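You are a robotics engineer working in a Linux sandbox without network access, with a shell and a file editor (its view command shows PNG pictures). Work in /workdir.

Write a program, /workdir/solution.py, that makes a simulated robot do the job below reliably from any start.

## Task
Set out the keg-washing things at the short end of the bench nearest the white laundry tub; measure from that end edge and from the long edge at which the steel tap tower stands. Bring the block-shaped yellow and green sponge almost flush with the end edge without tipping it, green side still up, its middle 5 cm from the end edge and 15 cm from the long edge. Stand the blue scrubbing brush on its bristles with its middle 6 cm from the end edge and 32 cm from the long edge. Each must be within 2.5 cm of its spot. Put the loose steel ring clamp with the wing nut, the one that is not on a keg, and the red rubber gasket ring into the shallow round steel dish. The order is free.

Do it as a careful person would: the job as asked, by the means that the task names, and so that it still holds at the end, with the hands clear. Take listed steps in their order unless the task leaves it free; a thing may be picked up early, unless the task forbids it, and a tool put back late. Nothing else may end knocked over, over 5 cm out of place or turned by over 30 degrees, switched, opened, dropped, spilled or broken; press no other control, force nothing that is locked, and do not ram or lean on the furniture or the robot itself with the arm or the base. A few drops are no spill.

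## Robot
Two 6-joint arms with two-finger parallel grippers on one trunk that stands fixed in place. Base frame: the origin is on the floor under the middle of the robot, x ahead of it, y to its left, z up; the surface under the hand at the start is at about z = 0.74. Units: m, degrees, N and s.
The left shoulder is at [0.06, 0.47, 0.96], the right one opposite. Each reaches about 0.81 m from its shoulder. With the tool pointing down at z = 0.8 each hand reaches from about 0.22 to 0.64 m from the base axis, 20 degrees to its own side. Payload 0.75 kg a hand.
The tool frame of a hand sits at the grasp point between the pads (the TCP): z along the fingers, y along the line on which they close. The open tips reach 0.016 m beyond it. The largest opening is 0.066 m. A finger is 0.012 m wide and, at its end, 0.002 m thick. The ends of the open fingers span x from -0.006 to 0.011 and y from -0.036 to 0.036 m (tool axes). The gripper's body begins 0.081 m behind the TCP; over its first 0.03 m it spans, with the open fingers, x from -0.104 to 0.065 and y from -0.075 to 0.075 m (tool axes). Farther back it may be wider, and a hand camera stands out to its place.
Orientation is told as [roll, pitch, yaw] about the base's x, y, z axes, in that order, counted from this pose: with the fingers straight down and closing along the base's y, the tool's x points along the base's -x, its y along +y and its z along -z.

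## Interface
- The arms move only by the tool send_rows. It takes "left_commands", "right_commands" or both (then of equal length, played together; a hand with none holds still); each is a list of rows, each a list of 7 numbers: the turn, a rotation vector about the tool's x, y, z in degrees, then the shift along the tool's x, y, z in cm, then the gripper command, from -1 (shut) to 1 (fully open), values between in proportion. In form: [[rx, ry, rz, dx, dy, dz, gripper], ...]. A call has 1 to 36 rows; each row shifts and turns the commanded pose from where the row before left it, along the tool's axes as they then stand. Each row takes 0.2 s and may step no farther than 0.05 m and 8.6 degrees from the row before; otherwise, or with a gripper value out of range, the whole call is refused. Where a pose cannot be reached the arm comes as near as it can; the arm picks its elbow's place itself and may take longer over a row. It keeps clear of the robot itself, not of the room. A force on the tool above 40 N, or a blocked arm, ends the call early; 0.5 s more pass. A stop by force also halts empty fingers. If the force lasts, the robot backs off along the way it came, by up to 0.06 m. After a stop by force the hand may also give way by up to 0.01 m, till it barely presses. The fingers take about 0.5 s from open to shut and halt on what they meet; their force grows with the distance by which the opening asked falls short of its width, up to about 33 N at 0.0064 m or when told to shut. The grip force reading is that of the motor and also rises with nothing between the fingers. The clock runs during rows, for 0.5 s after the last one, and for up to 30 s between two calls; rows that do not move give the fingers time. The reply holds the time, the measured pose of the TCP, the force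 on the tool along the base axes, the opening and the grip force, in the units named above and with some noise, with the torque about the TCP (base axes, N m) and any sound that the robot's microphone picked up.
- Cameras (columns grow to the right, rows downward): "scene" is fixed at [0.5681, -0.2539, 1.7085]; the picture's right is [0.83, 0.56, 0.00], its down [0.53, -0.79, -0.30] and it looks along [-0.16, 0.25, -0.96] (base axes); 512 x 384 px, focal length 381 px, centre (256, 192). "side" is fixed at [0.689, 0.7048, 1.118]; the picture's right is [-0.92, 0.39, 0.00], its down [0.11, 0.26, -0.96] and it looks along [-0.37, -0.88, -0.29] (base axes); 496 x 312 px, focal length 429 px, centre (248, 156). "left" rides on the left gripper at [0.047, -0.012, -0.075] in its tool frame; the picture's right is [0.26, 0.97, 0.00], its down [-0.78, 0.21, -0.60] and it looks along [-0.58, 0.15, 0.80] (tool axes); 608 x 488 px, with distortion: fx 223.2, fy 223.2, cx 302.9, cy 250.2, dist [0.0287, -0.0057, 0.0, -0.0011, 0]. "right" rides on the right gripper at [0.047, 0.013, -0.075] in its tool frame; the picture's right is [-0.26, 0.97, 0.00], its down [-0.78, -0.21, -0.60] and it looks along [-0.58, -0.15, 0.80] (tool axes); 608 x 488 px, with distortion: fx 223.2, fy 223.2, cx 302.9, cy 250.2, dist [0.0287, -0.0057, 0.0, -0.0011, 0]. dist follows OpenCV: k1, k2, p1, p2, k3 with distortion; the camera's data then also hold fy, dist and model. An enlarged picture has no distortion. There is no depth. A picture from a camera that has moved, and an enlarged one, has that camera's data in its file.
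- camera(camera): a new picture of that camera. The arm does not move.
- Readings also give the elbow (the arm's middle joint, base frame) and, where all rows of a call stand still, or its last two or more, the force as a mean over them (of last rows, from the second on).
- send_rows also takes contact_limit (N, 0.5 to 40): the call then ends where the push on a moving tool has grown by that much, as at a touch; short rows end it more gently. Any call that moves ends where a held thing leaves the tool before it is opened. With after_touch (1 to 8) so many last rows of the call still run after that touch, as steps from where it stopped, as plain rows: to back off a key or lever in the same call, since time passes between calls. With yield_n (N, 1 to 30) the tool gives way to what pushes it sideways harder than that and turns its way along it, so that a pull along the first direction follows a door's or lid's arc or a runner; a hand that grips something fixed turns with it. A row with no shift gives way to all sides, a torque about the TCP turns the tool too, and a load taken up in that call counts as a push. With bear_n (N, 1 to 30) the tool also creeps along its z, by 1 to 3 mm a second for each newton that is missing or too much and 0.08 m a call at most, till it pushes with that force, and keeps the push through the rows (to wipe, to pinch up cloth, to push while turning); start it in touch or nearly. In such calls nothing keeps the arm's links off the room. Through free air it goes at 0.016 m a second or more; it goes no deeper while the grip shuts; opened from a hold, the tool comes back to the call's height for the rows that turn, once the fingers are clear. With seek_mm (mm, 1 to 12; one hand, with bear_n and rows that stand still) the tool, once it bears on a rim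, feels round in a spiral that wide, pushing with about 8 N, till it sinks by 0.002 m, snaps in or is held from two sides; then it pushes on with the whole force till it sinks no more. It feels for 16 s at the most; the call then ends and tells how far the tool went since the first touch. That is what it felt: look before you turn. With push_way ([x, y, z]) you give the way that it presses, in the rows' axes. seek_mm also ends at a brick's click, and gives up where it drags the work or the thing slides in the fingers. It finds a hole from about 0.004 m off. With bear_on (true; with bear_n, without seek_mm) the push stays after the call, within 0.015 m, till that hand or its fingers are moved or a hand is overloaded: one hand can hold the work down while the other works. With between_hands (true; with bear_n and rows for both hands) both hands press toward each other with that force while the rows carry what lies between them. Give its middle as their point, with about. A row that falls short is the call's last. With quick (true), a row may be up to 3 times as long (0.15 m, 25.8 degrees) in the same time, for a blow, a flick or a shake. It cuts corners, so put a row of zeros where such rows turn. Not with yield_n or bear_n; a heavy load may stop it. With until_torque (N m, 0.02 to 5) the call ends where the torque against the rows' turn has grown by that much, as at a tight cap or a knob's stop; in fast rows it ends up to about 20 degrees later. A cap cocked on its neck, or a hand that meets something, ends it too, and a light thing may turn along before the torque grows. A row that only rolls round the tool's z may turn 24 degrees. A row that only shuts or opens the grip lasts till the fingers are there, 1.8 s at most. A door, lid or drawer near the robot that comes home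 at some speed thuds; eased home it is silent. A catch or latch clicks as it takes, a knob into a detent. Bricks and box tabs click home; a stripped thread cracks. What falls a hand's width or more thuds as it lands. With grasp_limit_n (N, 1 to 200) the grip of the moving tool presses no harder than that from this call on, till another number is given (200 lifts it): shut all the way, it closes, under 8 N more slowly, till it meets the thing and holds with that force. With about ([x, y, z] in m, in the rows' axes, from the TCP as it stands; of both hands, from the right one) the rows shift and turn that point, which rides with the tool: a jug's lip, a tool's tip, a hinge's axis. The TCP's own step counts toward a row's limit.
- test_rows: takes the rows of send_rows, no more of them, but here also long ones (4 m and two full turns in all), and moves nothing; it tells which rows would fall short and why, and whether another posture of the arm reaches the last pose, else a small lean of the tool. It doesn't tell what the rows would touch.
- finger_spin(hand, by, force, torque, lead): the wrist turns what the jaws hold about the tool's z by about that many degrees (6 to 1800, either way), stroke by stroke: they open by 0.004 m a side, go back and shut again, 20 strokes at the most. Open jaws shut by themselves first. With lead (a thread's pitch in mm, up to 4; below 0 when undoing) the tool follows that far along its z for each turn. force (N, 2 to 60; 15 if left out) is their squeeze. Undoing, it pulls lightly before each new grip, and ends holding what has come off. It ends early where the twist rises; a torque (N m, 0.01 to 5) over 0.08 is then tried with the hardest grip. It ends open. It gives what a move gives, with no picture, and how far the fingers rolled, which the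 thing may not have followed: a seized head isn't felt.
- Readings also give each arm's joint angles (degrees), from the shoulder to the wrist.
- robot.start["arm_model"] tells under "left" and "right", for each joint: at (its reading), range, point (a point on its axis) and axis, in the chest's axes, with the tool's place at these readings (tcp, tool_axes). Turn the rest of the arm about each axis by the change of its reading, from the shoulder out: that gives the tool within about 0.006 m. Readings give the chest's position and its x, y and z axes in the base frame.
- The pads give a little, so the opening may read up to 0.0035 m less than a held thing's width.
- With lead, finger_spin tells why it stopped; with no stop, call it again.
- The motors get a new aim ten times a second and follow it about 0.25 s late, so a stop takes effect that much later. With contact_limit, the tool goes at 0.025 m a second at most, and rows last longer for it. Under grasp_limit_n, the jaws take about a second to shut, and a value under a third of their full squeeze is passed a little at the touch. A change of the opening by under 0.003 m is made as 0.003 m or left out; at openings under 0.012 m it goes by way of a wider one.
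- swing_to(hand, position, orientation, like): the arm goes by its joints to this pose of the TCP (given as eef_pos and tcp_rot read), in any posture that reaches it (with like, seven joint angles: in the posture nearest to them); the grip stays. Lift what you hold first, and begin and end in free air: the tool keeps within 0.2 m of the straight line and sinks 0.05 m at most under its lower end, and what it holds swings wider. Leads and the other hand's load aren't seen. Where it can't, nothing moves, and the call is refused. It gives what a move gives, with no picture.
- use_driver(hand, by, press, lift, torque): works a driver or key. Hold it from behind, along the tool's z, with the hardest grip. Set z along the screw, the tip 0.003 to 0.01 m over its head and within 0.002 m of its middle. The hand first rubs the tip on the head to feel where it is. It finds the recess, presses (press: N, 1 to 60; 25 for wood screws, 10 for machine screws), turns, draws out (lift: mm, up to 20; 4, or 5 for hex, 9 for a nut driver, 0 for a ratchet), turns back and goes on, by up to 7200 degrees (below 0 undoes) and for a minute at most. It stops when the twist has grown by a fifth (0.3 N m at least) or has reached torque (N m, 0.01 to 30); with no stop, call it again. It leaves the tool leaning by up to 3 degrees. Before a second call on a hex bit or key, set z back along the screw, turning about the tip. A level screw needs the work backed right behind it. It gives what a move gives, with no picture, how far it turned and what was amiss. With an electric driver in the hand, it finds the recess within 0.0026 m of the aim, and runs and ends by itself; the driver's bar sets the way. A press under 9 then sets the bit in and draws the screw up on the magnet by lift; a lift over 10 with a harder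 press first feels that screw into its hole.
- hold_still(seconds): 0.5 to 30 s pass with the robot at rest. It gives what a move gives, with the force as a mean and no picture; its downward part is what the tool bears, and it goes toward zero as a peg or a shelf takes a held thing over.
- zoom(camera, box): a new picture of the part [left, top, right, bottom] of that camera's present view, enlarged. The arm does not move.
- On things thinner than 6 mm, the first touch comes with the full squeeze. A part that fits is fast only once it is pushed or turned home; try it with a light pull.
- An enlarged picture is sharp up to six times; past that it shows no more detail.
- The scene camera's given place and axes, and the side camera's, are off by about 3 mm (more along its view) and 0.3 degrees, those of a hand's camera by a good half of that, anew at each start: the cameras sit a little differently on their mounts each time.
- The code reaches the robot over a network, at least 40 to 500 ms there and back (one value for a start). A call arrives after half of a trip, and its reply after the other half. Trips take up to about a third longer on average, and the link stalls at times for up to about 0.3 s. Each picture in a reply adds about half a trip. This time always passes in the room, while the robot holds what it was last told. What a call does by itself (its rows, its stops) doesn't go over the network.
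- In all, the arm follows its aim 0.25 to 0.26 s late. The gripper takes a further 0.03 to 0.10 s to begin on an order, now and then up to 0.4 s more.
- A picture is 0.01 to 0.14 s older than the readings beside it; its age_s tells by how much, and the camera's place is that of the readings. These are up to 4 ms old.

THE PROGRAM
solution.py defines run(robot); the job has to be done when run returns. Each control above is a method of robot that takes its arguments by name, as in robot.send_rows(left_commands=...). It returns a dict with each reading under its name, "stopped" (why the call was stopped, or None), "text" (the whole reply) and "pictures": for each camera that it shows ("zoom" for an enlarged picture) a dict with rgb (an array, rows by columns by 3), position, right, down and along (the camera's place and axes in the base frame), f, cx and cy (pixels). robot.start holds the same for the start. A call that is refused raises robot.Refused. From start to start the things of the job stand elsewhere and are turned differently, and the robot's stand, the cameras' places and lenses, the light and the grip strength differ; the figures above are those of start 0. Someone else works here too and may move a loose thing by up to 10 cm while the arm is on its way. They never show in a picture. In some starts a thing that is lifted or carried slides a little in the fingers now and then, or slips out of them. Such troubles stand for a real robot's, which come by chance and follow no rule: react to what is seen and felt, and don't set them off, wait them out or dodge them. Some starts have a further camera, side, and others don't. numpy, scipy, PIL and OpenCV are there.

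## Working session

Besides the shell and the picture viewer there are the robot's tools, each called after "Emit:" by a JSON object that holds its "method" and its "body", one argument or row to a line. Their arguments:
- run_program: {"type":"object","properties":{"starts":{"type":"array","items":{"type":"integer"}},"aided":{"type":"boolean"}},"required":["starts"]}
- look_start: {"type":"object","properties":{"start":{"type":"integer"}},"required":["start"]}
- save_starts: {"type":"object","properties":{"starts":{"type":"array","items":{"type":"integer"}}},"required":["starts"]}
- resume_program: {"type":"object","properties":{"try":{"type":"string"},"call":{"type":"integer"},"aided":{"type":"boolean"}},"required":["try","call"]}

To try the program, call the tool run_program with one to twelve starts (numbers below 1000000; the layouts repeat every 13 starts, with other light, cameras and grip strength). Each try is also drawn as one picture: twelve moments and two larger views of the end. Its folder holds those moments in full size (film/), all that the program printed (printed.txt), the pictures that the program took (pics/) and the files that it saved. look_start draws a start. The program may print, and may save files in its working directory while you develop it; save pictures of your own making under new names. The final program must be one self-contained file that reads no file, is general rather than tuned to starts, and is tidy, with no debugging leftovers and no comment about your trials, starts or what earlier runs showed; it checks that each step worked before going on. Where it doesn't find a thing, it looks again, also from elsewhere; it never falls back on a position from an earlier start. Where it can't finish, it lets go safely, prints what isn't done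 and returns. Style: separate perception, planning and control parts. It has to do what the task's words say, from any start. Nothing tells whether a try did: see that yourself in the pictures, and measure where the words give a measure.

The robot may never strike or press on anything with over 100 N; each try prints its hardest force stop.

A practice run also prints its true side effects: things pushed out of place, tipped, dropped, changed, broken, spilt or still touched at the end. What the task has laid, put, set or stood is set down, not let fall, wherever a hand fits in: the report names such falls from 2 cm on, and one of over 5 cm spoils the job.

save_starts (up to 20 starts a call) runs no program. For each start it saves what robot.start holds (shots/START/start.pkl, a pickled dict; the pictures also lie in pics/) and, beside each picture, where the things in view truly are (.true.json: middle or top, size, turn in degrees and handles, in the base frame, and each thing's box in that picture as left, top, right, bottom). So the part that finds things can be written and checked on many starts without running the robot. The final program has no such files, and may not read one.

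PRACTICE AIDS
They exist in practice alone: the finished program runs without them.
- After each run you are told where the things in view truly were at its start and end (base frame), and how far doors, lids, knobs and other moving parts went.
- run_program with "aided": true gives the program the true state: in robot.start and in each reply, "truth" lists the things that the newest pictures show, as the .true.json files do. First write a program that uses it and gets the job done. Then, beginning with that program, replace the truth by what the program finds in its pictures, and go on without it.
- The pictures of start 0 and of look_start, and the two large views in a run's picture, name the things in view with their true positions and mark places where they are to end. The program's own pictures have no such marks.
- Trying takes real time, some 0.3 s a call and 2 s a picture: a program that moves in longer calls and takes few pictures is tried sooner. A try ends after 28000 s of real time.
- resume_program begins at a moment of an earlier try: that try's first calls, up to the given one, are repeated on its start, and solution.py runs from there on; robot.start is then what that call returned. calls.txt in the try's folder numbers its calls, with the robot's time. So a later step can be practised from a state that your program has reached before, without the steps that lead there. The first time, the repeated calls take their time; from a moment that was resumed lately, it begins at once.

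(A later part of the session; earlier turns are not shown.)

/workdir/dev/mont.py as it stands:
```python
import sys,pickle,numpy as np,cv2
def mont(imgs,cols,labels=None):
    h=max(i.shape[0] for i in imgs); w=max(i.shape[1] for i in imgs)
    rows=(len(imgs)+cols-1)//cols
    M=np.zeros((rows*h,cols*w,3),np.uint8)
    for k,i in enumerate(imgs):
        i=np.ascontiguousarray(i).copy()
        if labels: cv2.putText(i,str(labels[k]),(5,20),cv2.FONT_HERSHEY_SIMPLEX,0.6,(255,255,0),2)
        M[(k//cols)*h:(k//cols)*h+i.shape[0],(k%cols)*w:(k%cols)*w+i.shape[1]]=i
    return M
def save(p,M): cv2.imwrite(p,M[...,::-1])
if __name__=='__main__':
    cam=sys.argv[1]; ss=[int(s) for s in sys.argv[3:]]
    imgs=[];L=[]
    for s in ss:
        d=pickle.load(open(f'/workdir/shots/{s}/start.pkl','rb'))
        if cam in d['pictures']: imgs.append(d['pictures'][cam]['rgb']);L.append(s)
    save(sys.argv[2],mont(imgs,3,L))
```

View /tmp/a.png

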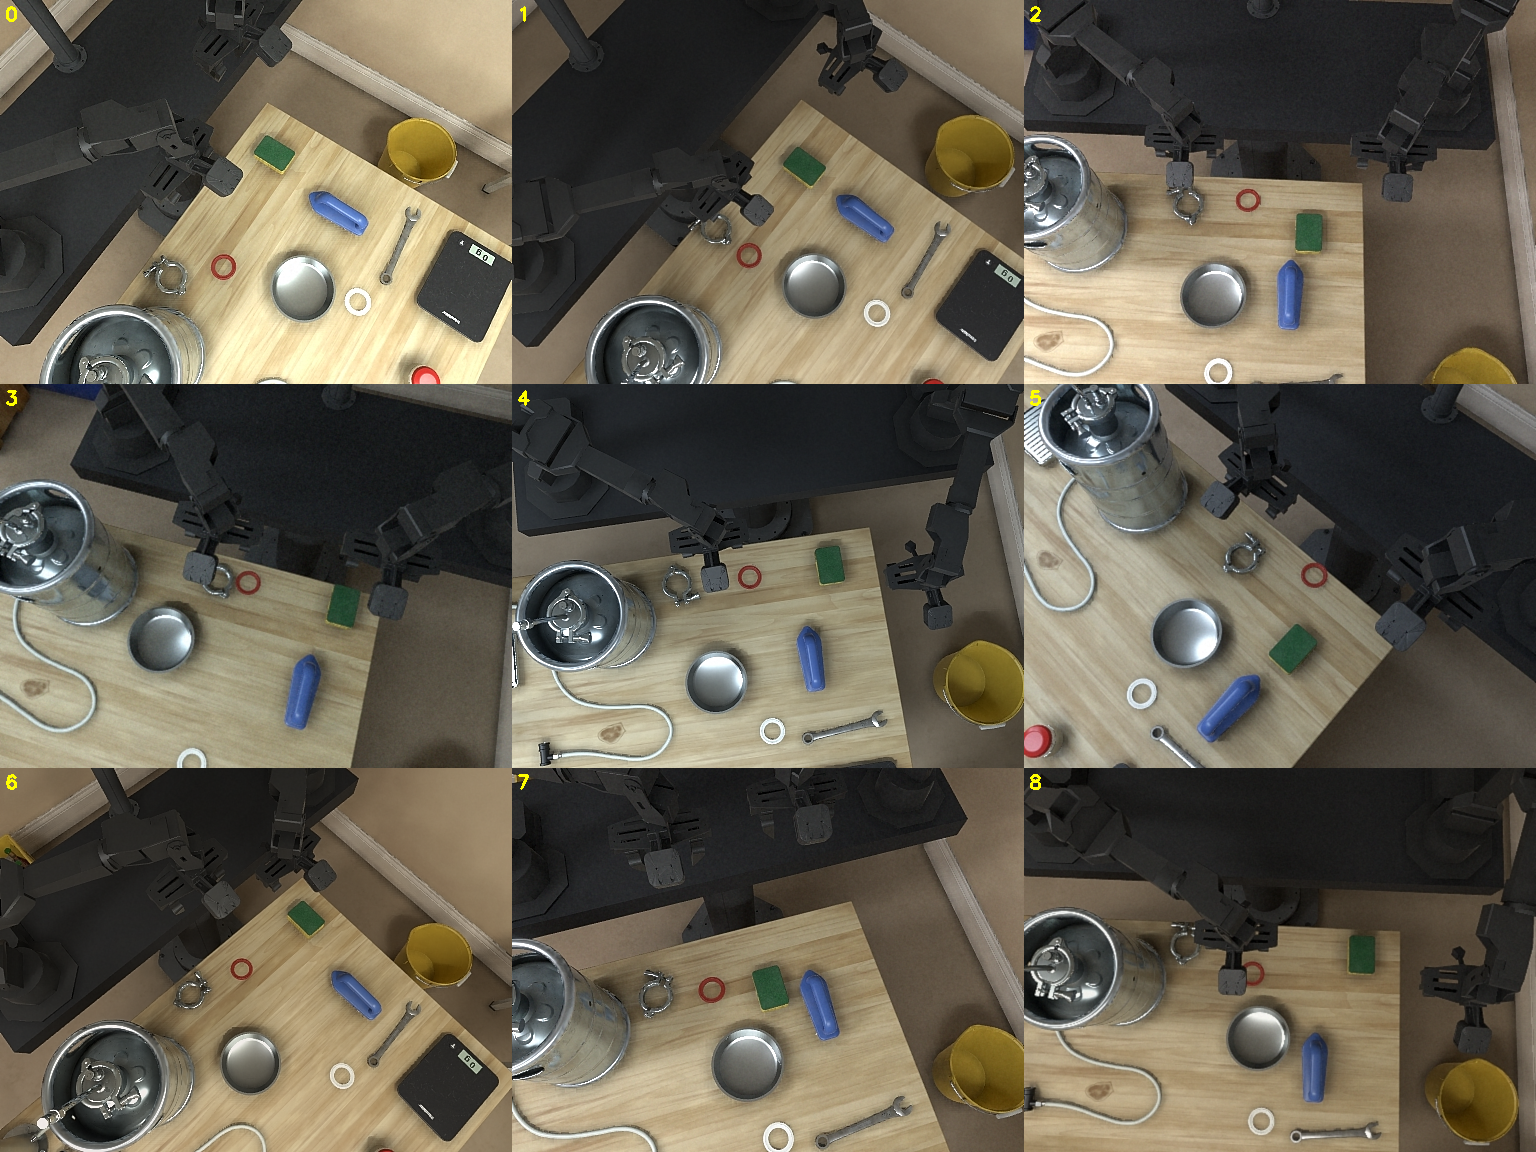

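View /tmp/b.png

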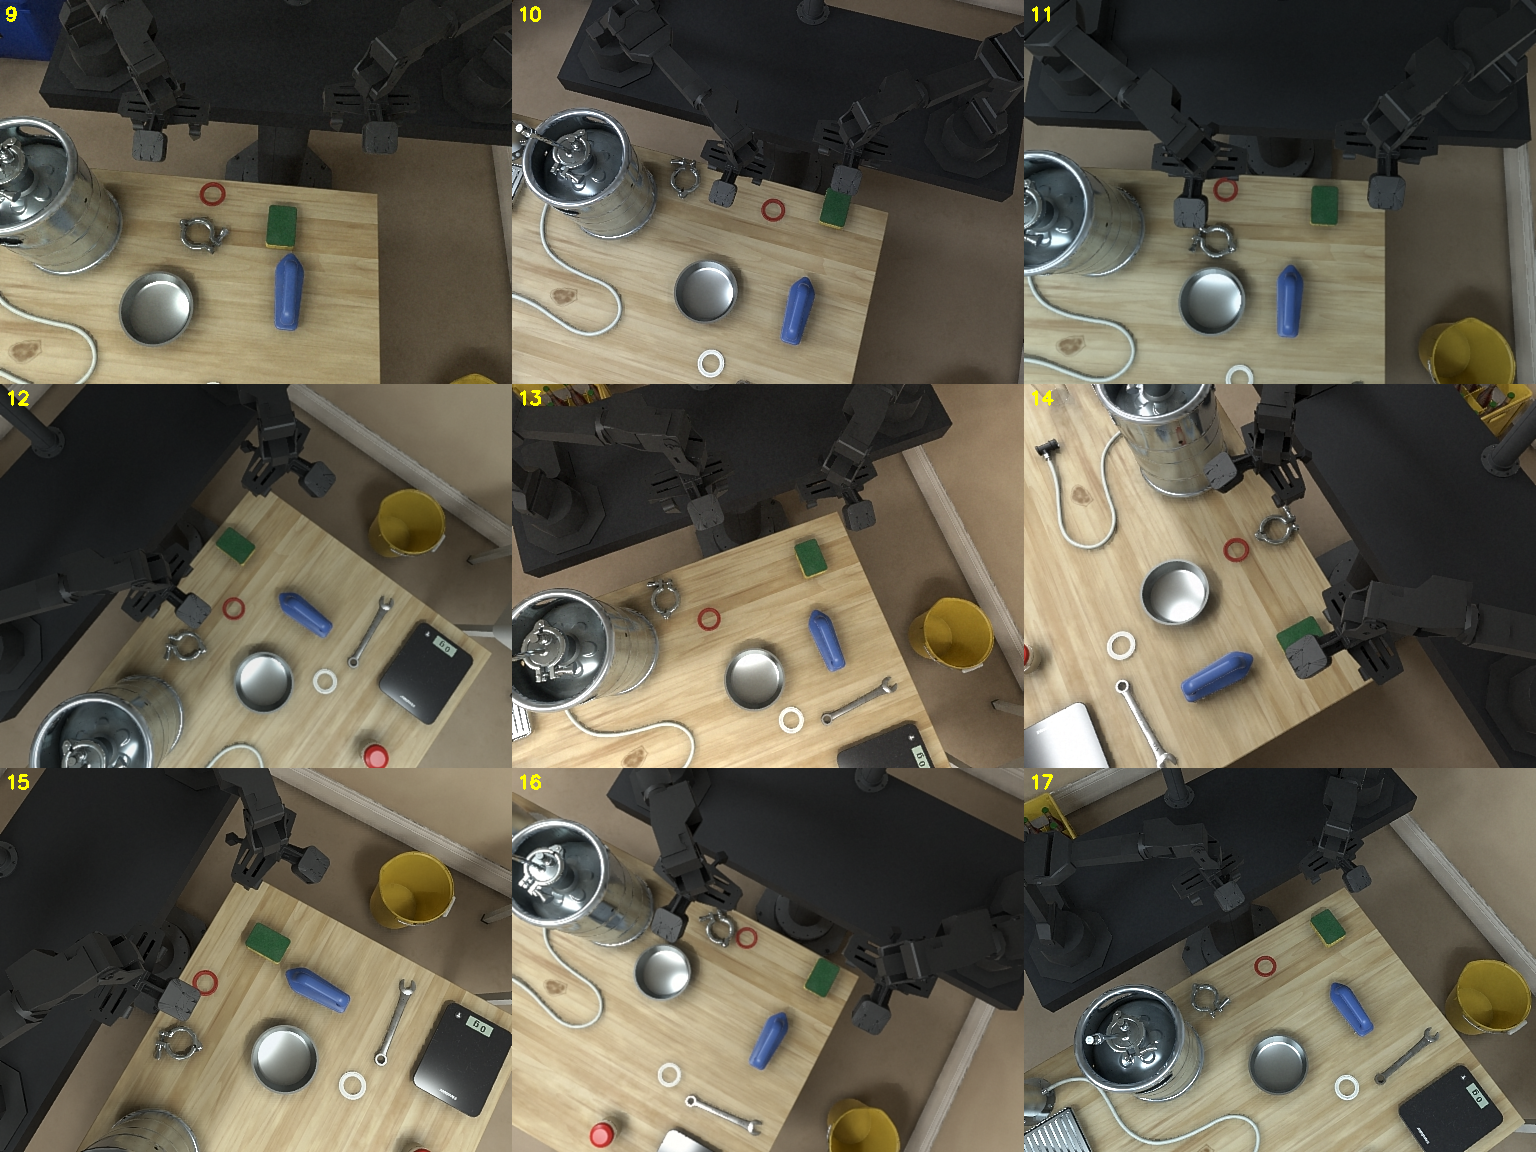

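```bash
cd /workdir; cat > dev/truth.py <<'E'
import json,glob,pickle,sys
def truth(s):
    T={}
    for f in glob.glob(f'/workdir/shots/{s}/pics/*.true.json'):
        for t in json.load(open(f))['things']: T[t['name']]=t
    return T
def start(s): return pickle.load(open(f'/workdir/shots/{s}/start.pkl','rb'))
if __name__=='__main__':
  for s in range(20):
    T=truth(s); d=start(s)
    print('==',s,list(d['pictures']),d['left_eef_pos'],d['left_tcp_rot'],d['right_eef_pos'],d['right_tcp_rot'],d['chest position'], d['pictures']['scene']['position'],d['pictures']['scene']['f'])
    for n in T:
        if n in ('bench','sponge','scrubbing brush','spare clamp','steel parts dish','red spare gasket','small keg') or not n.startswith(('small keg','spare clamp')):
            print('   ',{k:v for k,v in T[n].items() if k not in('box','handles','foot_top_z','tilt')})
E
python3 dev/truth.py
```

```text
== 0 ['scene', 'right', 'left', 'side'] [0.2764, 0.0885, 1.0823] [0.6, 0.4, -0.1] [0.3257, -0.137, 1.046] [-0.5, 0.6, 0.1] [-0.0, 0.0, 0.9601] [ 0.5681 -0.2539  1.7085] 381.4
    {'name': 'sponge', 'centre': [0.38, 0.103, 0.756], 'corners': [[0.335, 0.133, 0.769], [0.335, 0.073, 0.743], [0.425, 0.073, 0.743], [0.425, 0.133, 0.743]], 'top_z': 0.772}
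    {'name': 'bench', 'top': [0.55, -0.515, 0.74], 'size': [1.46, 0.52], 'yaw': 90.0}
    {'name': 'scrubbing brush', 'centre': [0.598, 0.057, 0.782], 'size': [0.163, 0.063, 0.084], 'yaw': -180.0}
    {'name': 'spare clamp', 'centre': [0.35, -0.29, 0.749], 'size': [0.108, 0.045, 0.017], 'yaw': 163.0}
    {'name': 'steel parts dish', 'centre': [0.626, -0.151, 0.76], 'size': [0.152, 0.152, 0.04], 'yaw': -105.0}
    {'name': 'red spare gasket', 'centre': [0.438, -0.214, 0.742], 'size': [0.063, 0.06, 0.005], 'yaw': 58.0}
    {'name': 'small keg', 'centre': [0.43, -0.47, 0.898], 'size': [0.235, 0.235, 0.316], 'yaw': 90.0}
== 1 ['scene', 'right', 'left', 'side'] [0.3836, 0.2461, 1.0665] [0.4, 0.6, -0.1] [0.3413, -0.0947, 0.993] [-0.7, 0.4, 0.1] [0.0, 0.0001, 0.9601] [ 0.576  -0.2437  2.0497] 527.5
    {'name': 'sponge', 'centre': [0.397, 0.13, 0.756], 'corners': [[0.352, 0.16, 0.769], [0.352, 0.1, 0.743], [0.442, 0.1, 0.743], [0.442, 0.16, 0.743]], 'top_z': 0.772}
    {'name': 'bench', 'top': [0.55, -0.465, 0.74], 'size': [1.46, 0.52], 'yaw': 90.0}
    {'name': 'scrubbing brush', 'centre': [0.59, 0.116, 0.782], 'size': [0.163, 0.063, 0.084], 'yaw': -180.0}
    {'name': 'spare clamp', 'centre': [0.319, -0.114, 0.749], 'size': [0.108, 0.045, 0.017], 'yaw': 172.0}
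    {'name': 'steel parts dish', 'centre': [0.596, -0.095, 0.76], 'size': [0.152, 0.152, 0.04], 'yaw': 10.0}
    {'name': 'red spare gasket', 'centre': [0.426, -0.132, 0.742], 'size': [0.063, 0.06, 0.005], 'yaw': 159.0}
    {'name': 'small keg', 'centre': [0.43, -0.42, 0.898], 'size': [0.235, 0.235, 0.316], 'yaw': 90.0}
== 2 ['scene', 'right', 'left', 'side'] [0.376, 0.2727, 1.0767] [0.4, 0.5, 0.0] [0.3359, -0.111, 1.0108] [-0.9, 0.6, 0.1] [0.0001, 0.0001, 0.9601] [0.8074 0.088  2.0055] 527.5
    {'name': 'sponge', 'centre': [0.42, 0.146, 0.756], 'corners': [[0.375, 0.176, 0.769], [0.375, 0.116, 0.743], [0.465, 0.116, 0.743], [0.465, 0.176, 0.743]], 'top_z': 0.772}
    {'name': 'bench', 'top': [0.55, -0.465, 0.74], 'size': [1.46, 0.52], 'yaw': 90.0}
    {'name': 'scrubbing brush', 'centre': [0.573, 0.105, 0.782], 'size': [0.163, 0.063, 0.084], 'yaw': -180.0}
    {'name': 'spare clamp', 'centre': [0.35, -0.145, 0.749], 'size': [0.108, 0.045, 0.017], 'yaw': -164.0}
    {'name': 'steel parts dish', 'centre': [0.585, -0.073, 0.76], 'size': [0.152, 0.152, 0.04], 'yaw': -174.0}
    {'name': 'red spare gasket', 'centre': [0.334, -0.011, 0.742], 'size': [0.063, 0.06, 0.005], 'yaw': 57.0}
    {'name': 'small keg', 'centre': [0.43, -0.42, 0.898], 'size': [0.235, 0.235, 0.316], 'yaw': 90.0}
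== 3 ['scene', 'right', 'left', 'side'] [0.324, 0.1434, 1.0234] [0.6, 0.4, -0.1] [0.3297, -0.1287, 0.9939] [-0.5, 0.4, 0.1] [-0.0, -0.0, 0.9599] [0.6053 0.0091 1.6934] 403.2
    {'name': 'sponge', 'centre': [0.327, 0.14, 0.756], 'corners': [[0.282, 0.17, 0.769], [0.282, 0.11, 0.743], [0.372, 0.11, 0.743], [0.372, 0.17, 0.743]], 'top_z': 0.772}
    {'name': 'bench', 'top': [0.55, -0.515, 0.74], 'size': [1.46, 0.52], 'yaw': 90.0}
    {'name': 'scrubbing brush', 'centre': [0.541, 0.093, 0.782], 'size': [0.163, 0.063, 0.084], 'yaw': -180.0}
    {'name': 'spare clamp', 'centre': [0.329, -0.162, 0.749], 'size': [0.108, 0.045, 0.017], 'yaw': -134.0}
    {'name': 'steel parts dish', 'centre': [0.521, -0.248, 0.76], 'size': [0.152, 0.152, 0.04], 'yaw': -1.0}
    {'name': 'red spare gasket', 'centre': [0.326, -0.097, 0.742], 'size': [0.063, 0.06, 0.005], 'yaw': -47.0}
    {'name': 'small keg', 'centre': [0.43, -0.47, 0.898], 'size': [0.235, 0.235, 0.316], 'yaw': 90.0}
== 4 ['scene', 'right', 'left', 'side'] [0.4449, 0.2836, 1.0084] [0.2, 0.6, 0.0] [0.3327, -0.1219, 1.0401] [-0.8, 0.6, 0.1] [-0.0002, 0.0002, 0.9599] [ 0.5718 -0.0369  2.1109] 527.5
    {'name': 'sponge', 'centre': [0.362, 0.158, 0.756], 'corners': [[0.317, 0.188, 0.769], [0.317, 0.128, 0.743], [0.407, 0.128, 0.743], [0.407, 0.188, 0.743]], 'top_z': 0.772}
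    {'name': 'bench', 'top': [0.55, -0.465, 0.74], 'size': [1.46, 0.52], 'yaw': 90.0}
    {'name': 'scrubbing brush', 'centre': [0.59, 0.073, 0.782], 'size': [0.163, 0.063, 0.084], 'yaw': -180.0}
    {'name': 'spare clamp', 'centre': [0.356, -0.257, 0.749], 'size': [0.108, 0.045, 0.017], 'yaw': 8.0}
    {'name': 'steel parts dish', 'centre': [0.614, -0.17, 0.76], 'size': [0.152, 0.152, 0.04], 'yaw': 167.0}
    {'name': 'red spare gasket', 'centre': [0.36, -0.052, 0.742], 'size': [0.063, 0.06, 0.005], 'yaw': -127.0}
    {'name': 'small keg', 'centre': [0.43, -0.42, 0.898], 'size': [0.235, 0.235, 0.316], 'yaw': 90.0}
== 5 ['scene', 'right', 'left', 'side'] [0.3371, 0.2479, 1.0947] [0.4, 0.4, -0.1] [0.3437, -0.0852, 0.9878] [-0.6, 0.4, 0.1] [-0.0, 0.0, 0.96] [0.6267 0.2295 1.7206] 445.4
    {'name': 'sponge', 'centre': [0.467, 0.125, 0.756], 'corners': [[0.422, 0.155, 0.769], [0.422, 0.095, 0.743], [0.512, 0.095, 0.743], [0.512, 0.155, 0.743]], 'top_z': 0.772}
    {'name': 'bench', 'top': [0.55, -0.465, 0.74], 'size': [1.46, 0.52], 'yaw': 90.0}
    {'name': 'scrubbing brush', 'centre': [0.642, 0.112, 0.782], 'size': [0.163, 0.063, 0.084], 'yaw': -180.0}
    {'name': 'spare clamp', 'centre': [0.388, -0.093, 0.749], 'size': [0.108, 0.045, 0.017], 'yaw': 166.0}
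    {'name': 'steel parts dish', 'centre': [0.6, -0.067, 0.76], 'size': [0.152, 0.152, 0.04], 'yaw': -145.0}
    {'name': 'red spare gasket', 'centre': [0.301, 0.043, 0.742], 'size': [0.063, 0.06, 0.005], 'yaw': -118.0}
    {'name': 'small keg', 'centre': [0.43, -0.42, 0.898], 'size': [0.235, 0.235, 0.316], 'yaw': 90.0}
== 6 ['scene', 'right', 'left', 'side'] [0.3307, 0.1275, 0.9909] [0.6, 0.4, 0.0] [0.2802, -0.0757, 1.0876] [-0.6, 0.3, 0.0] [-0.0, 0.0001, 0.96] [ 0.5973 -0.2068  1.7124] 356.7
    {'name': 'sponge', 'centre': [0.383, 0.184, 0.756], 'corners': [[0.338, 0.214, 0.769], [0.338, 0.154, 0.743], [0.428, 0.154, 0.743], [0.428, 0.214, 0.743]], 'top_z': 0.772}
    {'name': 'bench', 'top': [0.55, -0.465, 0.74], 'size': [1.46, 0.52], 'yaw': 90.0}
    {'name': 'scrubbing brush', 'centre': [0.627, 0.124, 0.782], 'size': [0.163, 0.063, 0.084], 'yaw': -180.0}
    {'name': 'spare clamp', 'centre': [0.345, -0.205, 0.749], 'size': [0.108, 0.045, 0.017], 'yaw': 79.0}
    {'name': 'steel parts dish', 'centre': [0.572, -0.203, 0.76], 'size': [0.152, 0.152, 0.04], 'yaw': 173.0}
    {'name': 'red spare gasket', 'centre': [0.366, -0.051, 0.742], 'size': [0.063, 0.06, 0.005], 'yaw': 179.0}
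== 7 ['scene', 'right', 'left', 'side'] [0.2667, 0.1146, 1.0743] [0.7, 0.3, -0.1] [0.2693, -0.1078, 1.0657] [-0.7, 0.4, 0.1] [0.0002, -0.0, 0.96] [ 0.6968 -0.0553  1.671 ] 410.9
    {'name': 'sponge', 'centre': [0.444, 0.02, 0.756], 'corners': [[0.399, 0.05, 0.769], [0.399, -0.01, 0.743], [0.489, -0.01, 0.743], [0.489, 0.05, 0.743]], 'top_z': 0.772}
    {'name': 'bench', 'top': [0.55, -0.465, 0.74], 'size': [1.46, 0.52], 'yaw': 90.0}
    {'name': 'scrubbing brush', 'centre': [0.51, 0.115, 0.782], 'size': [0.163, 0.063, 0.084], 'yaw': -180.0}
    {'name': 'spare clamp', 'centre': [0.397, -0.223, 0.749], 'size': [0.108, 0.045, 0.017], 'yaw': 144.0}
    {'name': 'steel parts dish', 'centre': [0.595, -0.072, 0.76], 'size': [0.152, 0.152, 0.04], 'yaw': -88.0}
    {'name': 'red spare gasket', 'centre': [0.406, -0.111, 0.742], 'size': [0.063, 0.06, 0.005], 'yaw': 54.0}
    {'name': 'small keg', 'centre': [0.43, -0.42, 0.898], 'size': [0.235, 0.235, 0.316], 'yaw': 90.0}
== 8 ['scene', 'right', 'left', 'side'] [0.4315, 0.3989, 0.9991] [0.1, 0.6, 0.0] [0.3539, -0.0014, 0.9626] [-0.9, 0.4, 0.1] [-0.0002, 0.0002, 0.96] [0.4963 0.0877 1.7881] 415.1
    {'name': 'sponge', 'centre': [0.341, 0.281, 0.756], 'corners': [[0.296, 0.311, 0.769], [0.296, 0.251, 0.743], [0.386, 0.251, 0.743], [0.386, 0.311, 0.743]], 'top_z': 0.772}
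    {'name': 'bench', 'top': [0.55, -0.365, 0.74], 'size': [1.46, 0.52], 'yaw': 90.0}
    {'name': 'scrubbing brush', 'centre': [0.618, 0.172, 0.782], 'size': [0.163, 0.063, 0.084], 'yaw': -180.0}
    {'name': 'spare clamp', 'centre': [0.334, -0.146, 0.749], 'size': [0.108, 0.045, 0.017], 'yaw': 168.0}
    {'name': 'steel parts dish', 'centre': [0.556, 0.034, 0.76], 'size': [0.152, 0.152, 0.04], 'yaw': 180.0}
    {'name': 'red spare gasket', 'centre': [0.398, 0.009, 0.742], 'size': [0.063, 0.06, 0.005], 'yaw': 126.0}
    {'name': 'small keg', 'centre': [0.43, -0.32, 0.898], 'size': [0.235, 0.235, 0.316], 'yaw': 90.0}
== 9 ['scene', 'right', 'left', 'side'] [0.3311, 0.1254, 1.0338] [0.6, 0.4, -0.1] [0.3611, -0.2108, 1.0011] [-0.5, 0.4, 0.1] [0.0001, 0.0001, 0.96] [ 0.7796 -0.0218  1.71  ] 441.2
    {'name': 'sponge', 'centre': [0.435, 0.009, 0.756], 'corners': [[0.39, 0.039, 0.769], [0.39, -0.021, 0.743], [0.48, -0.021, 0.743], [0.48, 0.039, 0.743]], 'top_z': 0.772}
    {'name': 'bench', 'top': [0.6, -0.515, 0.74], 'size': [1.46, 0.52], 'yaw': 90.0}
    {'name': 'scrubbing brush', 'centre': [0.58, 0.034, 0.782], 'size': [0.163, 0.063, 0.084], 'yaw': -180.0}
    {'name': 'spare clamp', 'centre': [0.483, -0.187, 0.749], 'size': [0.108, 0.045, 0.017], 'yaw': 58.0}
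    {'name': 'steel parts dish', 'centre': [0.645, -0.237, 0.76], 'size': [0.152, 0.152, 0.04], 'yaw': 170.0}
    {'name': 'red spare gasket', 'centre': [0.363, -0.161, 0.742], 'size': [0.063, 0.06, 0.005], 'yaw': 131.0}
    {'name': 'small keg', 'centre': [0.48, -0.47, 0.898], 'size': [0.235, 0.235, 0.316], 'yaw': 90.0}
== 10 ['scene', 'right', 'left', 'side'] [0.3055, 0.1796, 1.0903] [0.5, 0.5, 0.0] [0.3508, -0.0412, 0.9644] [-0.9, 0.6, 0.2] [-0.0, -0.0001, 0.9598] [0.7296 0.1335 2.0643] 527.5
    {'name': 'sponge', 'centre': [0.304, 0.195, 0.756], 'corners': [[0.259, 0.225, 0.769], [0.259, 0.165, 0.769], [0.349, 0.165, 0.743], [0.349, 0.225, 0.743]], 'top_z': 0.772}
    {'name': 'bench', 'top': [0.55, -0.415, 0.74], 'size': [1.46, 0.52], 'yaw': 90.0}
    {'name': 'scrubbing brush', 'centre': [0.58, 0.167, 0.782], 'size': [0.163, 0.063, 0.084], 'yaw': -180.0}
    {'name': 'spare clamp', 'centre': [0.327, -0.188, 0.749], 'size': [0.108, 0.045, 0.017], 'yaw': -174.0}
    {'name': 'steel parts dish', 'centre': [0.599, -0.059, 0.76], 'size': [0.152, 0.152, 0.04], 'yaw': 127.0}
    {'name': 'red spare gasket', 'centre': [0.348, 0.041, 0.742], 'size': [0.063, 0.06, 0.005], 'yaw': -8.0}
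    {'name': 'small keg', 'centre': [0.43, -0.37, 0.898], 'size': [0.235, 0.235, 0.316], 'yaw': 90.0}
== 11 ['scene', 'right', 'left', 'side'] [0.3056, 0.1794, 1.0816] [0.4, 0.3, 0.0] [0.3389, -0.1002, 1.0343] [-0.4, 0.4, 0.0] [0.0, 0.0001, 0.96] [0.5237 0.0321 1.7569] 415.7
    {'name': 'sponge', 'centre': [0.344, 0.13, 0.756], 'corners': [[0.299, 0.16, 0.769], [0.299, 0.1, 0.743], [0.389, 0.1, 0.743], [0.389, 0.16, 0.743]], 'top_z': 0.772}
    {'name': 'bench', 'top': [0.55, -0.465, 0.74], 'size': [1.46, 0.52], 'yaw': 90.0}
    {'name': 'scrubbing brush', 'centre': [0.572, 0.055, 0.782], 'size': [0.163, 0.063, 0.084], 'yaw': -180.0}
    {'name': 'spare clamp', 'centre': [0.427, -0.124, 0.749], 'size': [0.108, 0.045, 0.017], 'yaw': -111.0}
    {'name': 'steel parts dish', 'centre': [0.583, -0.123, 0.76], 'size': [0.152, 0.152, 0.04], 'yaw': -67.0}
    {'name': 'red spare gasket', 'centre': [0.313, -0.117, 0.742], 'size': [0.063, 0.06, 0.005], 'yaw': -149.0}
    {'name': 'small keg', 'centre': [0.43, -0.42, 0.898], 'size': [0.235, 0.235, 0.316], 'yaw': 90.0}
== 12 ['scene', 'right', 'left', 'side'] [0.3646, 0.2052, 1.0484] [0.5, 0.5, -0.1] [0.3398, -0.0984, 1.0133] [-0.6, 0.4, 0.0] [0.0001, 0.0001, 0.9599] [ 0.5293 -0.0552  1.7476] 365.6
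    {'name': 'sponge', 'centre': [0.345, 0.092, 0.756], 'corners': [[0.3, 0.122, 0.769], [0.3, 0.062, 0.743], [0.39, 0.062, 0.743], [0.39, 0.122, 0.743]], 'top_z': 0.772}
    {'name': 'bench', 'top': [0.55, -0.465, 0.74], 'size': [1.46, 0.52], 'yaw': 90.0}
    {'name': 'scrubbing brush', 'centre': [0.602, 0.058, 0.782], 'size': [0.163, 0.063, 0.084], 'yaw': -180.0}
    {'name': 'spare clamp', 'centre': [0.4, -0.184, 0.749], 'size': [0.108, 0.045, 0.017], 'yaw': -158.0}
    {'name': 'steel parts dish', 'centre': [0.625, -0.148, 0.76], 'size': [0.152, 0.152, 0.04], 'yaw': -87.0}
    {'name': 'red spare gasket', 'centre': [0.445, -0.046, 0.742], 'size': [0.063, 0.06, 0.005], 'yaw': 140.0}
    {'name': 'small keg', 'centre': [0.43, -0.42, 0.898], 'size': [0.235, 0.235, 0.316], 'yaw': 90.0}
== 13 ['scene', 'right', 'left', 'side'] [0.3292, 0.1309, 1.013] [0.5, 0.4, -0.1] [0.2607, -0.1258, 1.084] [-0.5, 0.4, 0.1] [-0.0001, -0.0002, 0.9601] [ 0.5823 -0.1016  1.7274] 360.5
    {'name': 'sponge', 'centre': [0.38, 0.103, 0.756], 'corners': [[0.335, 0.133, 0.769], [0.335, 0.073, 0.743], [0.425, 0.073, 0.743], [0.425, 0.133, 0.743]], 'top_z': 0.772}
    {'name': 'bench', 'top': [0.55, -0.515, 0.74], 'size': [1.46, 0.52], 'yaw': 90.0}
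    {'name': 'scrubbing brush', 'centre': [0.598, 0.057, 0.782], 'size': [0.163, 0.063, 0.084], 'yaw': -180.0}
    {'name': 'spare clamp', 'centre': [0.35, -0.29, 0.749], 'size': [0.108, 0.045, 0.017], 'yaw': 163.0}
    {'name': 'steel parts dish', 'centre': [0.626, -0.151, 0.76], 'size': [0.152, 0.152, 0.04], 'yaw': -105.0}
    {'name': 'red spare gasket', 'centre': [0.438, -0.214, 0.742], 'size': [0.063, 0.06, 0.005], 'yaw': 58.0}
== 14 ['scene', 'right', 'left', 'side'] [0.3602, 0.2126, 1.0234] [0.5, 0.5, 0.0] [0.3384, -0.103, 1.0161] [-0.8, 0.5, 0.0] [-0.0001, -0.0001, 0.9601] [0.522  0.2487 1.7048] 430.8
    {'name': 'sponge', 'centre': [0.397, 0.13, 0.756], 'corners': [[0.352, 0.16, 0.769], [0.352, 0.1, 0.743], [0.442, 0.1, 0.743], [0.442, 0.16, 0.743]], 'top_z': 0.772}
    {'name': 'bench', 'top': [0.55, -0.465, 0.74], 'size': [1.46, 0.52], 'yaw': 90.0}
    {'name': 'scrubbing brush', 'centre': [0.59, 0.116, 0.782], 'size': [0.163, 0.063, 0.084], 'yaw': -180.0}
    {'name': 'spare clamp', 'centre': [0.319, -0.114, 0.749], 'size': [0.108, 0.045, 0.017], 'yaw': 172.0}
    {'name': 'steel parts dish', 'centre': [0.596, -0.095, 0.76], 'size': [0.152, 0.152, 0.04], 'yaw': 10.0}
    {'name': 'red spare gasket', 'centre': [0.426, -0.132, 0.742], 'size': [0.063, 0.06, 0.005], 'yaw': 159.0}
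    {'name': 'small keg', 'centre': [0.43, -0.42, 0.898], 'size': [0.235, 0.235, 0.316], 'yaw': 90.0}
== 15 ['scene', 'right', 'left', 'side'] [0.3513, 0.2276, 0.9896] [0.5, 0.5, 0.0] [0.2844, -0.0559, 1.0632] [-0.5, 0.4, 0.2] [-0.0001, -0.0, 0.96] [ 0.4851 -0.0275  1.714 ] 401.1
    {'name': 'sponge', 'centre': [0.42, 0.146, 0.756], 'corners': [[0.375, 0.176, 0.769], [0.375, 0.116, 0.743], [0.465, 0.116, 0.743], [0.465, 0.176, 0.743]], 'top_z': 0.772}
    {'name': 'bench', 'top': [0.55, -0.465, 0.74], 'size': [1.46, 0.52], 'yaw': 90.0}
    {'name': 'scrubbing brush', 'centre': [0.573, 0.105, 0.782], 'size': [0.163, 0.063, 0.084], 'yaw': -180.0}
    {'name': 'spare clamp', 'centre': [0.35, -0.145, 0.749], 'size': [0.108, 0.045, 0.017], 'yaw': -164.0}
    {'name': 'steel parts dish', 'centre': [0.585, -0.073, 0.76], 'size': [0.152, 0.152, 0.04], 'yaw': -174.0}
    {'name': 'red spare gasket', 'centre': [0.334, -0.011, 0.742], 'size': [0.063, 0.06, 0.005], 'yaw': 57.0}
    {'name': 'small keg', 'centre': [0.43, -0.42, 0.898], 'size': [0.235, 0.235, 0.316], 'yaw': 90.0}
== 16 ['scene', 'right', 'left', 'side'] [0.305, 0.1806, 1.0749] [0.6, 0.4, -0.1] [0.3194, -0.1533, 1.0619] [-0.5, 0.3, 0.1] [-0.0001, 0.0001, 0.96] [0.4458 0.034  1.7312] 352.4
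    {'name': 'sponge', 'centre': [0.327, 0.14, 0.756], 'corners': [[0.282, 0.17, 0.769], [0.282, 0.11, 0.743], [0.372, 0.11, 0.743], [0.372, 0.17, 0.743]], 'top_z': 0.772}
    {'name': 'bench', 'top': [0.55, -0.515, 0.74], 'size': [1.46, 0.52], 'yaw': 90.0}
    {'name': 'scrubbing brush', 'centre': [0.541, 0.093, 0.782], 'size': [0.163, 0.063, 0.084], 'yaw': -180.0}
    {'name': 'spare clamp', 'centre': [0.329, -0.162, 0.749], 'size': [0.108, 0.045, 0.017], 'yaw': -135.0}
    {'name': 'steel parts dish', 'centre': [0.521, -0.248, 0.76], 'size': [0.152, 0.152, 0.04], 'yaw': -1.0}
    {'name': 'red spare gasket', 'centre': [0.326, -0.097, 0.742], 'size': [0.063, 0.06, 0.005], 'yaw': -47.0}
    {'name': 'small keg', 'centre': [0.43, -0.47, 0.898], 'size': [0.235, 0.235, 0.316], 'yaw': 90.0}
== 17 ['scene', 'right', 'left', 'side'] [0.3247, 0.1404, 1.0253] [0.5, 0.6, 0.0] [0.2636, -0.121, 1.0845] [-0.5, 0.3, 0.1] [0.0, 0.0001, 0.9598] [ 0.7611 -0.265   2.0386] 487.1
    {'name': 'sponge', 'centre': [0.362, 0.158, 0.756], 'corners': [[0.317, 0.188, 0.769], [0.317, 0.128, 0.743], [0.407, 0.128, 0.743], [0.407, 0.188, 0.743]], 'top_z': 0.772}
    {'name': 'bench', 'top': [0.55, -0.465, 0.74], 'size': [1.46, 0.52], 'yaw': 90.0}
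    {'name': 'scrubbing brush', 'centre': [0.59, 0.073, 0.782], 'size': [0.163, 0.063, 0.084], 'yaw': -180.0}
    {'name': 'spare clamp', 'centre': [0.356, -0.257, 0.749], 'size': [0.108, 0.045, 0.017], 'yaw': 8.0}
    {'name': 'steel parts dish', 'centre': [0.614, -0.17, 0.76], 'size': [0.152, 0.152, 0.04], 'yaw': 167.0}
    {'name': 'red spare gasket', 'centre': [0.36, -0.052, 0.742], 'size': [0.063, 0.06, 0.005], 'yaw': -127.0}
== 18 ['scene', 'right', 'left', 'side'] [0.3047, 0.1809, 1.0721] [0.4, 0.3, 0.0] [0.3431, -0.0876, 0.9916] [-0.6, 0.4, 0.1] [-0.0001, -0.0, 0.9599] [0.657  0.0931 1.7122] 382.2
    {'name': 'sponge', 'centre': [0.467, 0.125, 0.756], 'corners': [[0.422, 0.155, 0.769], [0.422, 0.095, 0.743], [0.512, 0.095, 0.743], [0.512, 0.155, 0.743]], 'top_z': 0.772}
    {'name': 'bench', 'top': [0.55, -0.465, 0.74], 'size': [1.46, 0.52], 'yaw': 90.0}
    {'name': 'scrubbing brush', 'centre': [0.642, 0.112, 0.782], 'size': [0.163, 0.063, 0.084], 'yaw': -180.0}
    {'name': 'spare clamp', 'centre': [0.388, -0.093, 0.749], 'size': [0.108, 0.045, 0.017], 'yaw': 166.0}
    {'name': 'steel parts dish', 'centre': [0.6, -0.067, 0.76], 'size': [0.152, 0.152, 0.04], 'yaw': -145.0}
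    {'name': 'red spare gasket', 'centre': [0.301, 0.043, 0.742], 'size': [0.063, 0.06, 0.005], 'yaw': -118.0}
    {'name': 'small keg', 'centre': [0.43, -0.42, 0.898], 'size': [0.235, 0.235, 0.316], 'yaw': 90.0}
== 19 ['scene', 'right', 'left', 'side'] [0.2661, 0.1169, 1.0875] [0.6, 0.2, 0.0] [0.3247, -0.1418, 1.0611] [-0.4, 0.3, 0.1] [-0.0001, -0.0, 0.9599] [0.4991 0.05   1.7459] 367.1
    {'name': 'sponge', 'centre': [0.383, 0.184, 0.756], 'corners': [[0.338, 0.214, 0.769], [0.338, 0.154, 0.743], [0.428, 0.154, 0.743], [0.428, 0.214, 0.743]], 'top_z': 0.772}
    {'name': 'bench', 'top': [0.55, -0.465, 0.74], 'size': [1.46, 0.52], 'yaw': 90.0}
    {'name': 'scrubbing brush', 'centre': [0.627, 0.124, 0.782], 'size': [0.163, 0.063, 0.084], 'yaw': -180.0}
    {'name': 'spare clamp', 'centre': [0.345, -0.205, 0.749], 'size': [0.108, 0.045, 0.017], 'yaw': 79.0}
    {'name': 'steel parts dish', 'centre': [0.572, -0.203, 0.76], 'size': [0.152, 0.152, 0.04], 'yaw': 173.0}
    {'name': 'red spare gasket', 'centre': [0.366, -0.051, 0.742], 'size': [0.063, 0.06, 0.005], 'yaw': 179.0}
    {'name': 'small keg', 'centre': [0.43, -0.42, 0.898], 'size': [0.235, 0.235, 0.316], 'yaw': 90.0}
```

```bash
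cd /workdir; python3 dev/mont.py side /tmp/a.png 0 1 2 3 4 5 6 7 8 9 10 11
```

```text
(no output)
```

View /tmp/a.png

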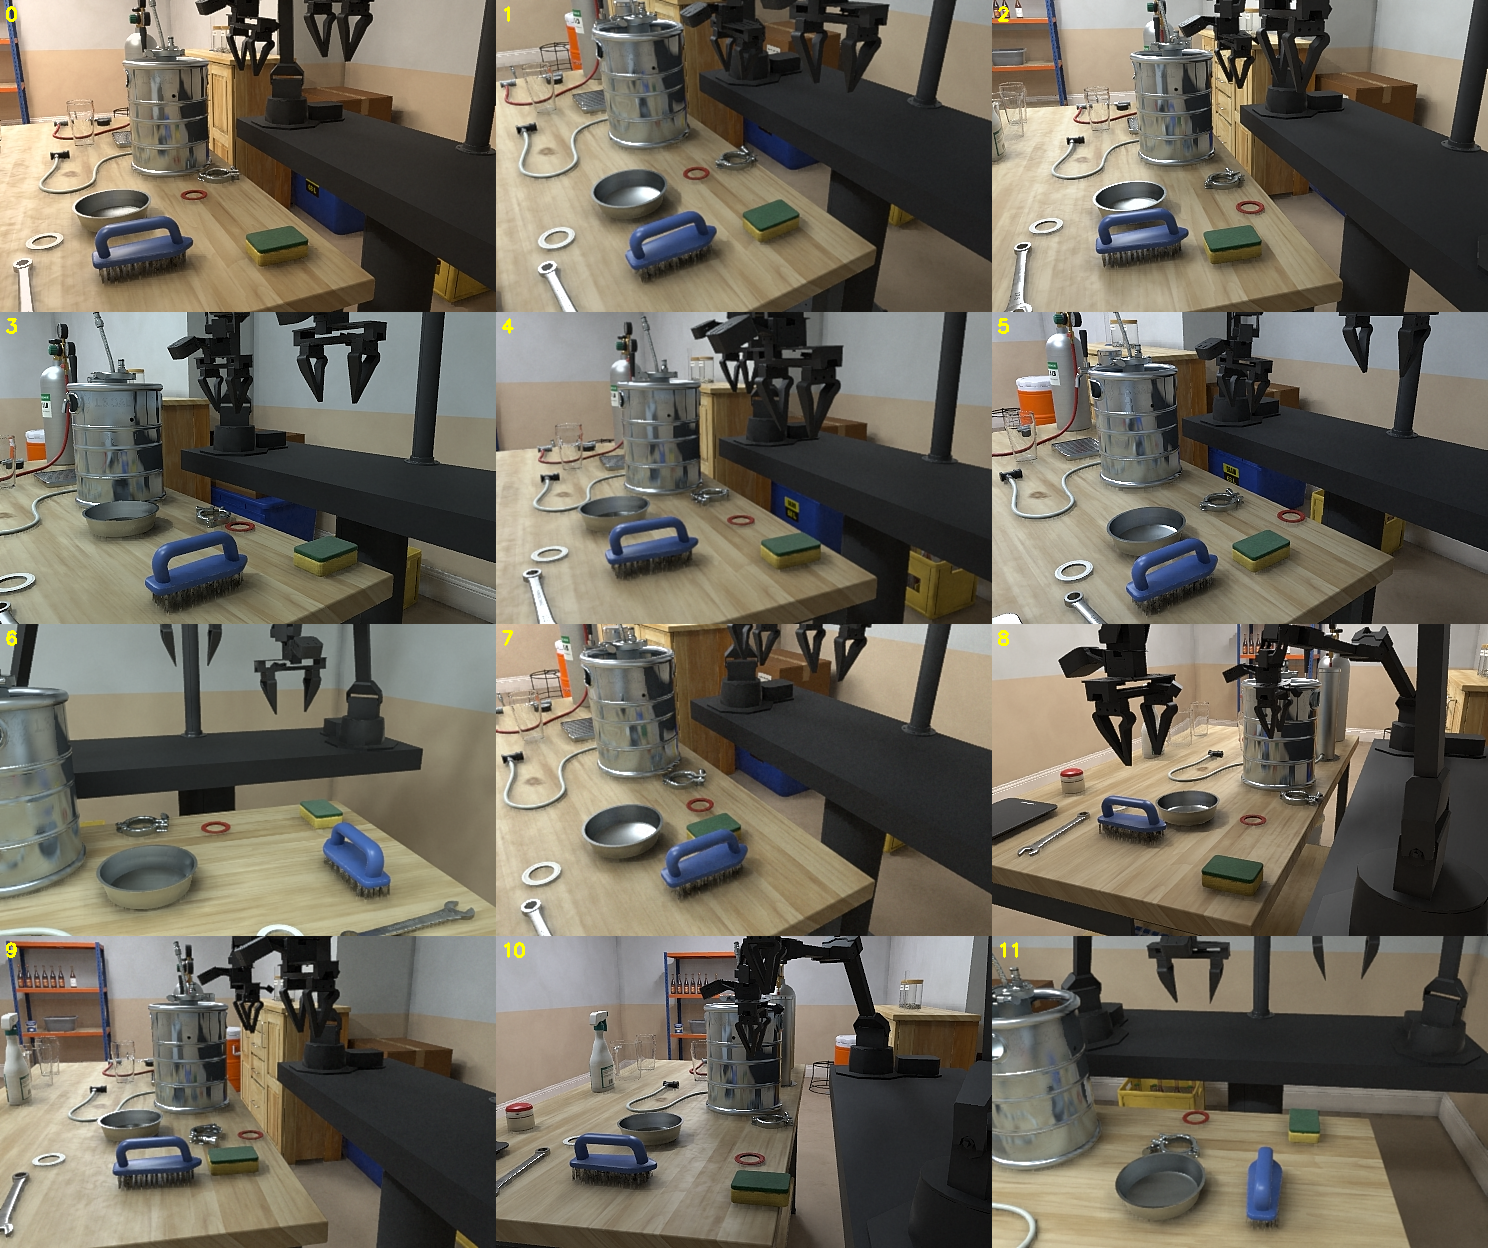

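```bash
cd /workdir; cat > solution.py <<'E'
import numpy as np, pickle, time
def brief(r):
    return {k:v for k,v in r.items() if k not in('text','pictures','arm_model','truth')}, list(r.get('pictures',{}))
def run(robot):
    print([a for a in dir(robot) if not a.startswith('_')])
    log=[]
    def L(n,r):
        log.append((n,r)); print('--',n, list(r.get('pictures',{})), r.get('stopped')); print(r['text']); return r
    L('start',robot.start)
    print(robot.start.get('truth'))
    z=[0,0,0,0,0,0,1]
    L('zero',robot.send_rows(left_commands=[z]*2))
    L('zero',robot.send_rows(left_commands=[z]*2))
    L('mv',robot.send_rows(left_commands=[[0,0,0,0,3,0,1]]*6))
    L('zero',robot.send_rows(left_commands=[z]*2))
    L('zoom',robot.zoom(camera='scene',box=[130,230,258,326]))
    L('zoom',robot.zoom(camera='scene',box=[230,90,390,250]))
    L('zoom',robot.zoom(camera='scene',box=[140,245,204,309]))
    L('zoom',robot.zoom(camera='right',box=[160,80,320,220]))
    L('cam',robot.camera(camera='scene'))
    r=robot.test_rows(left_commands=[[0,0,0,-35,-20,25,1]])
    print(r)
    pickle.dump(log,open('log.pkl','wb'))
E
```

```text
(no output)
```

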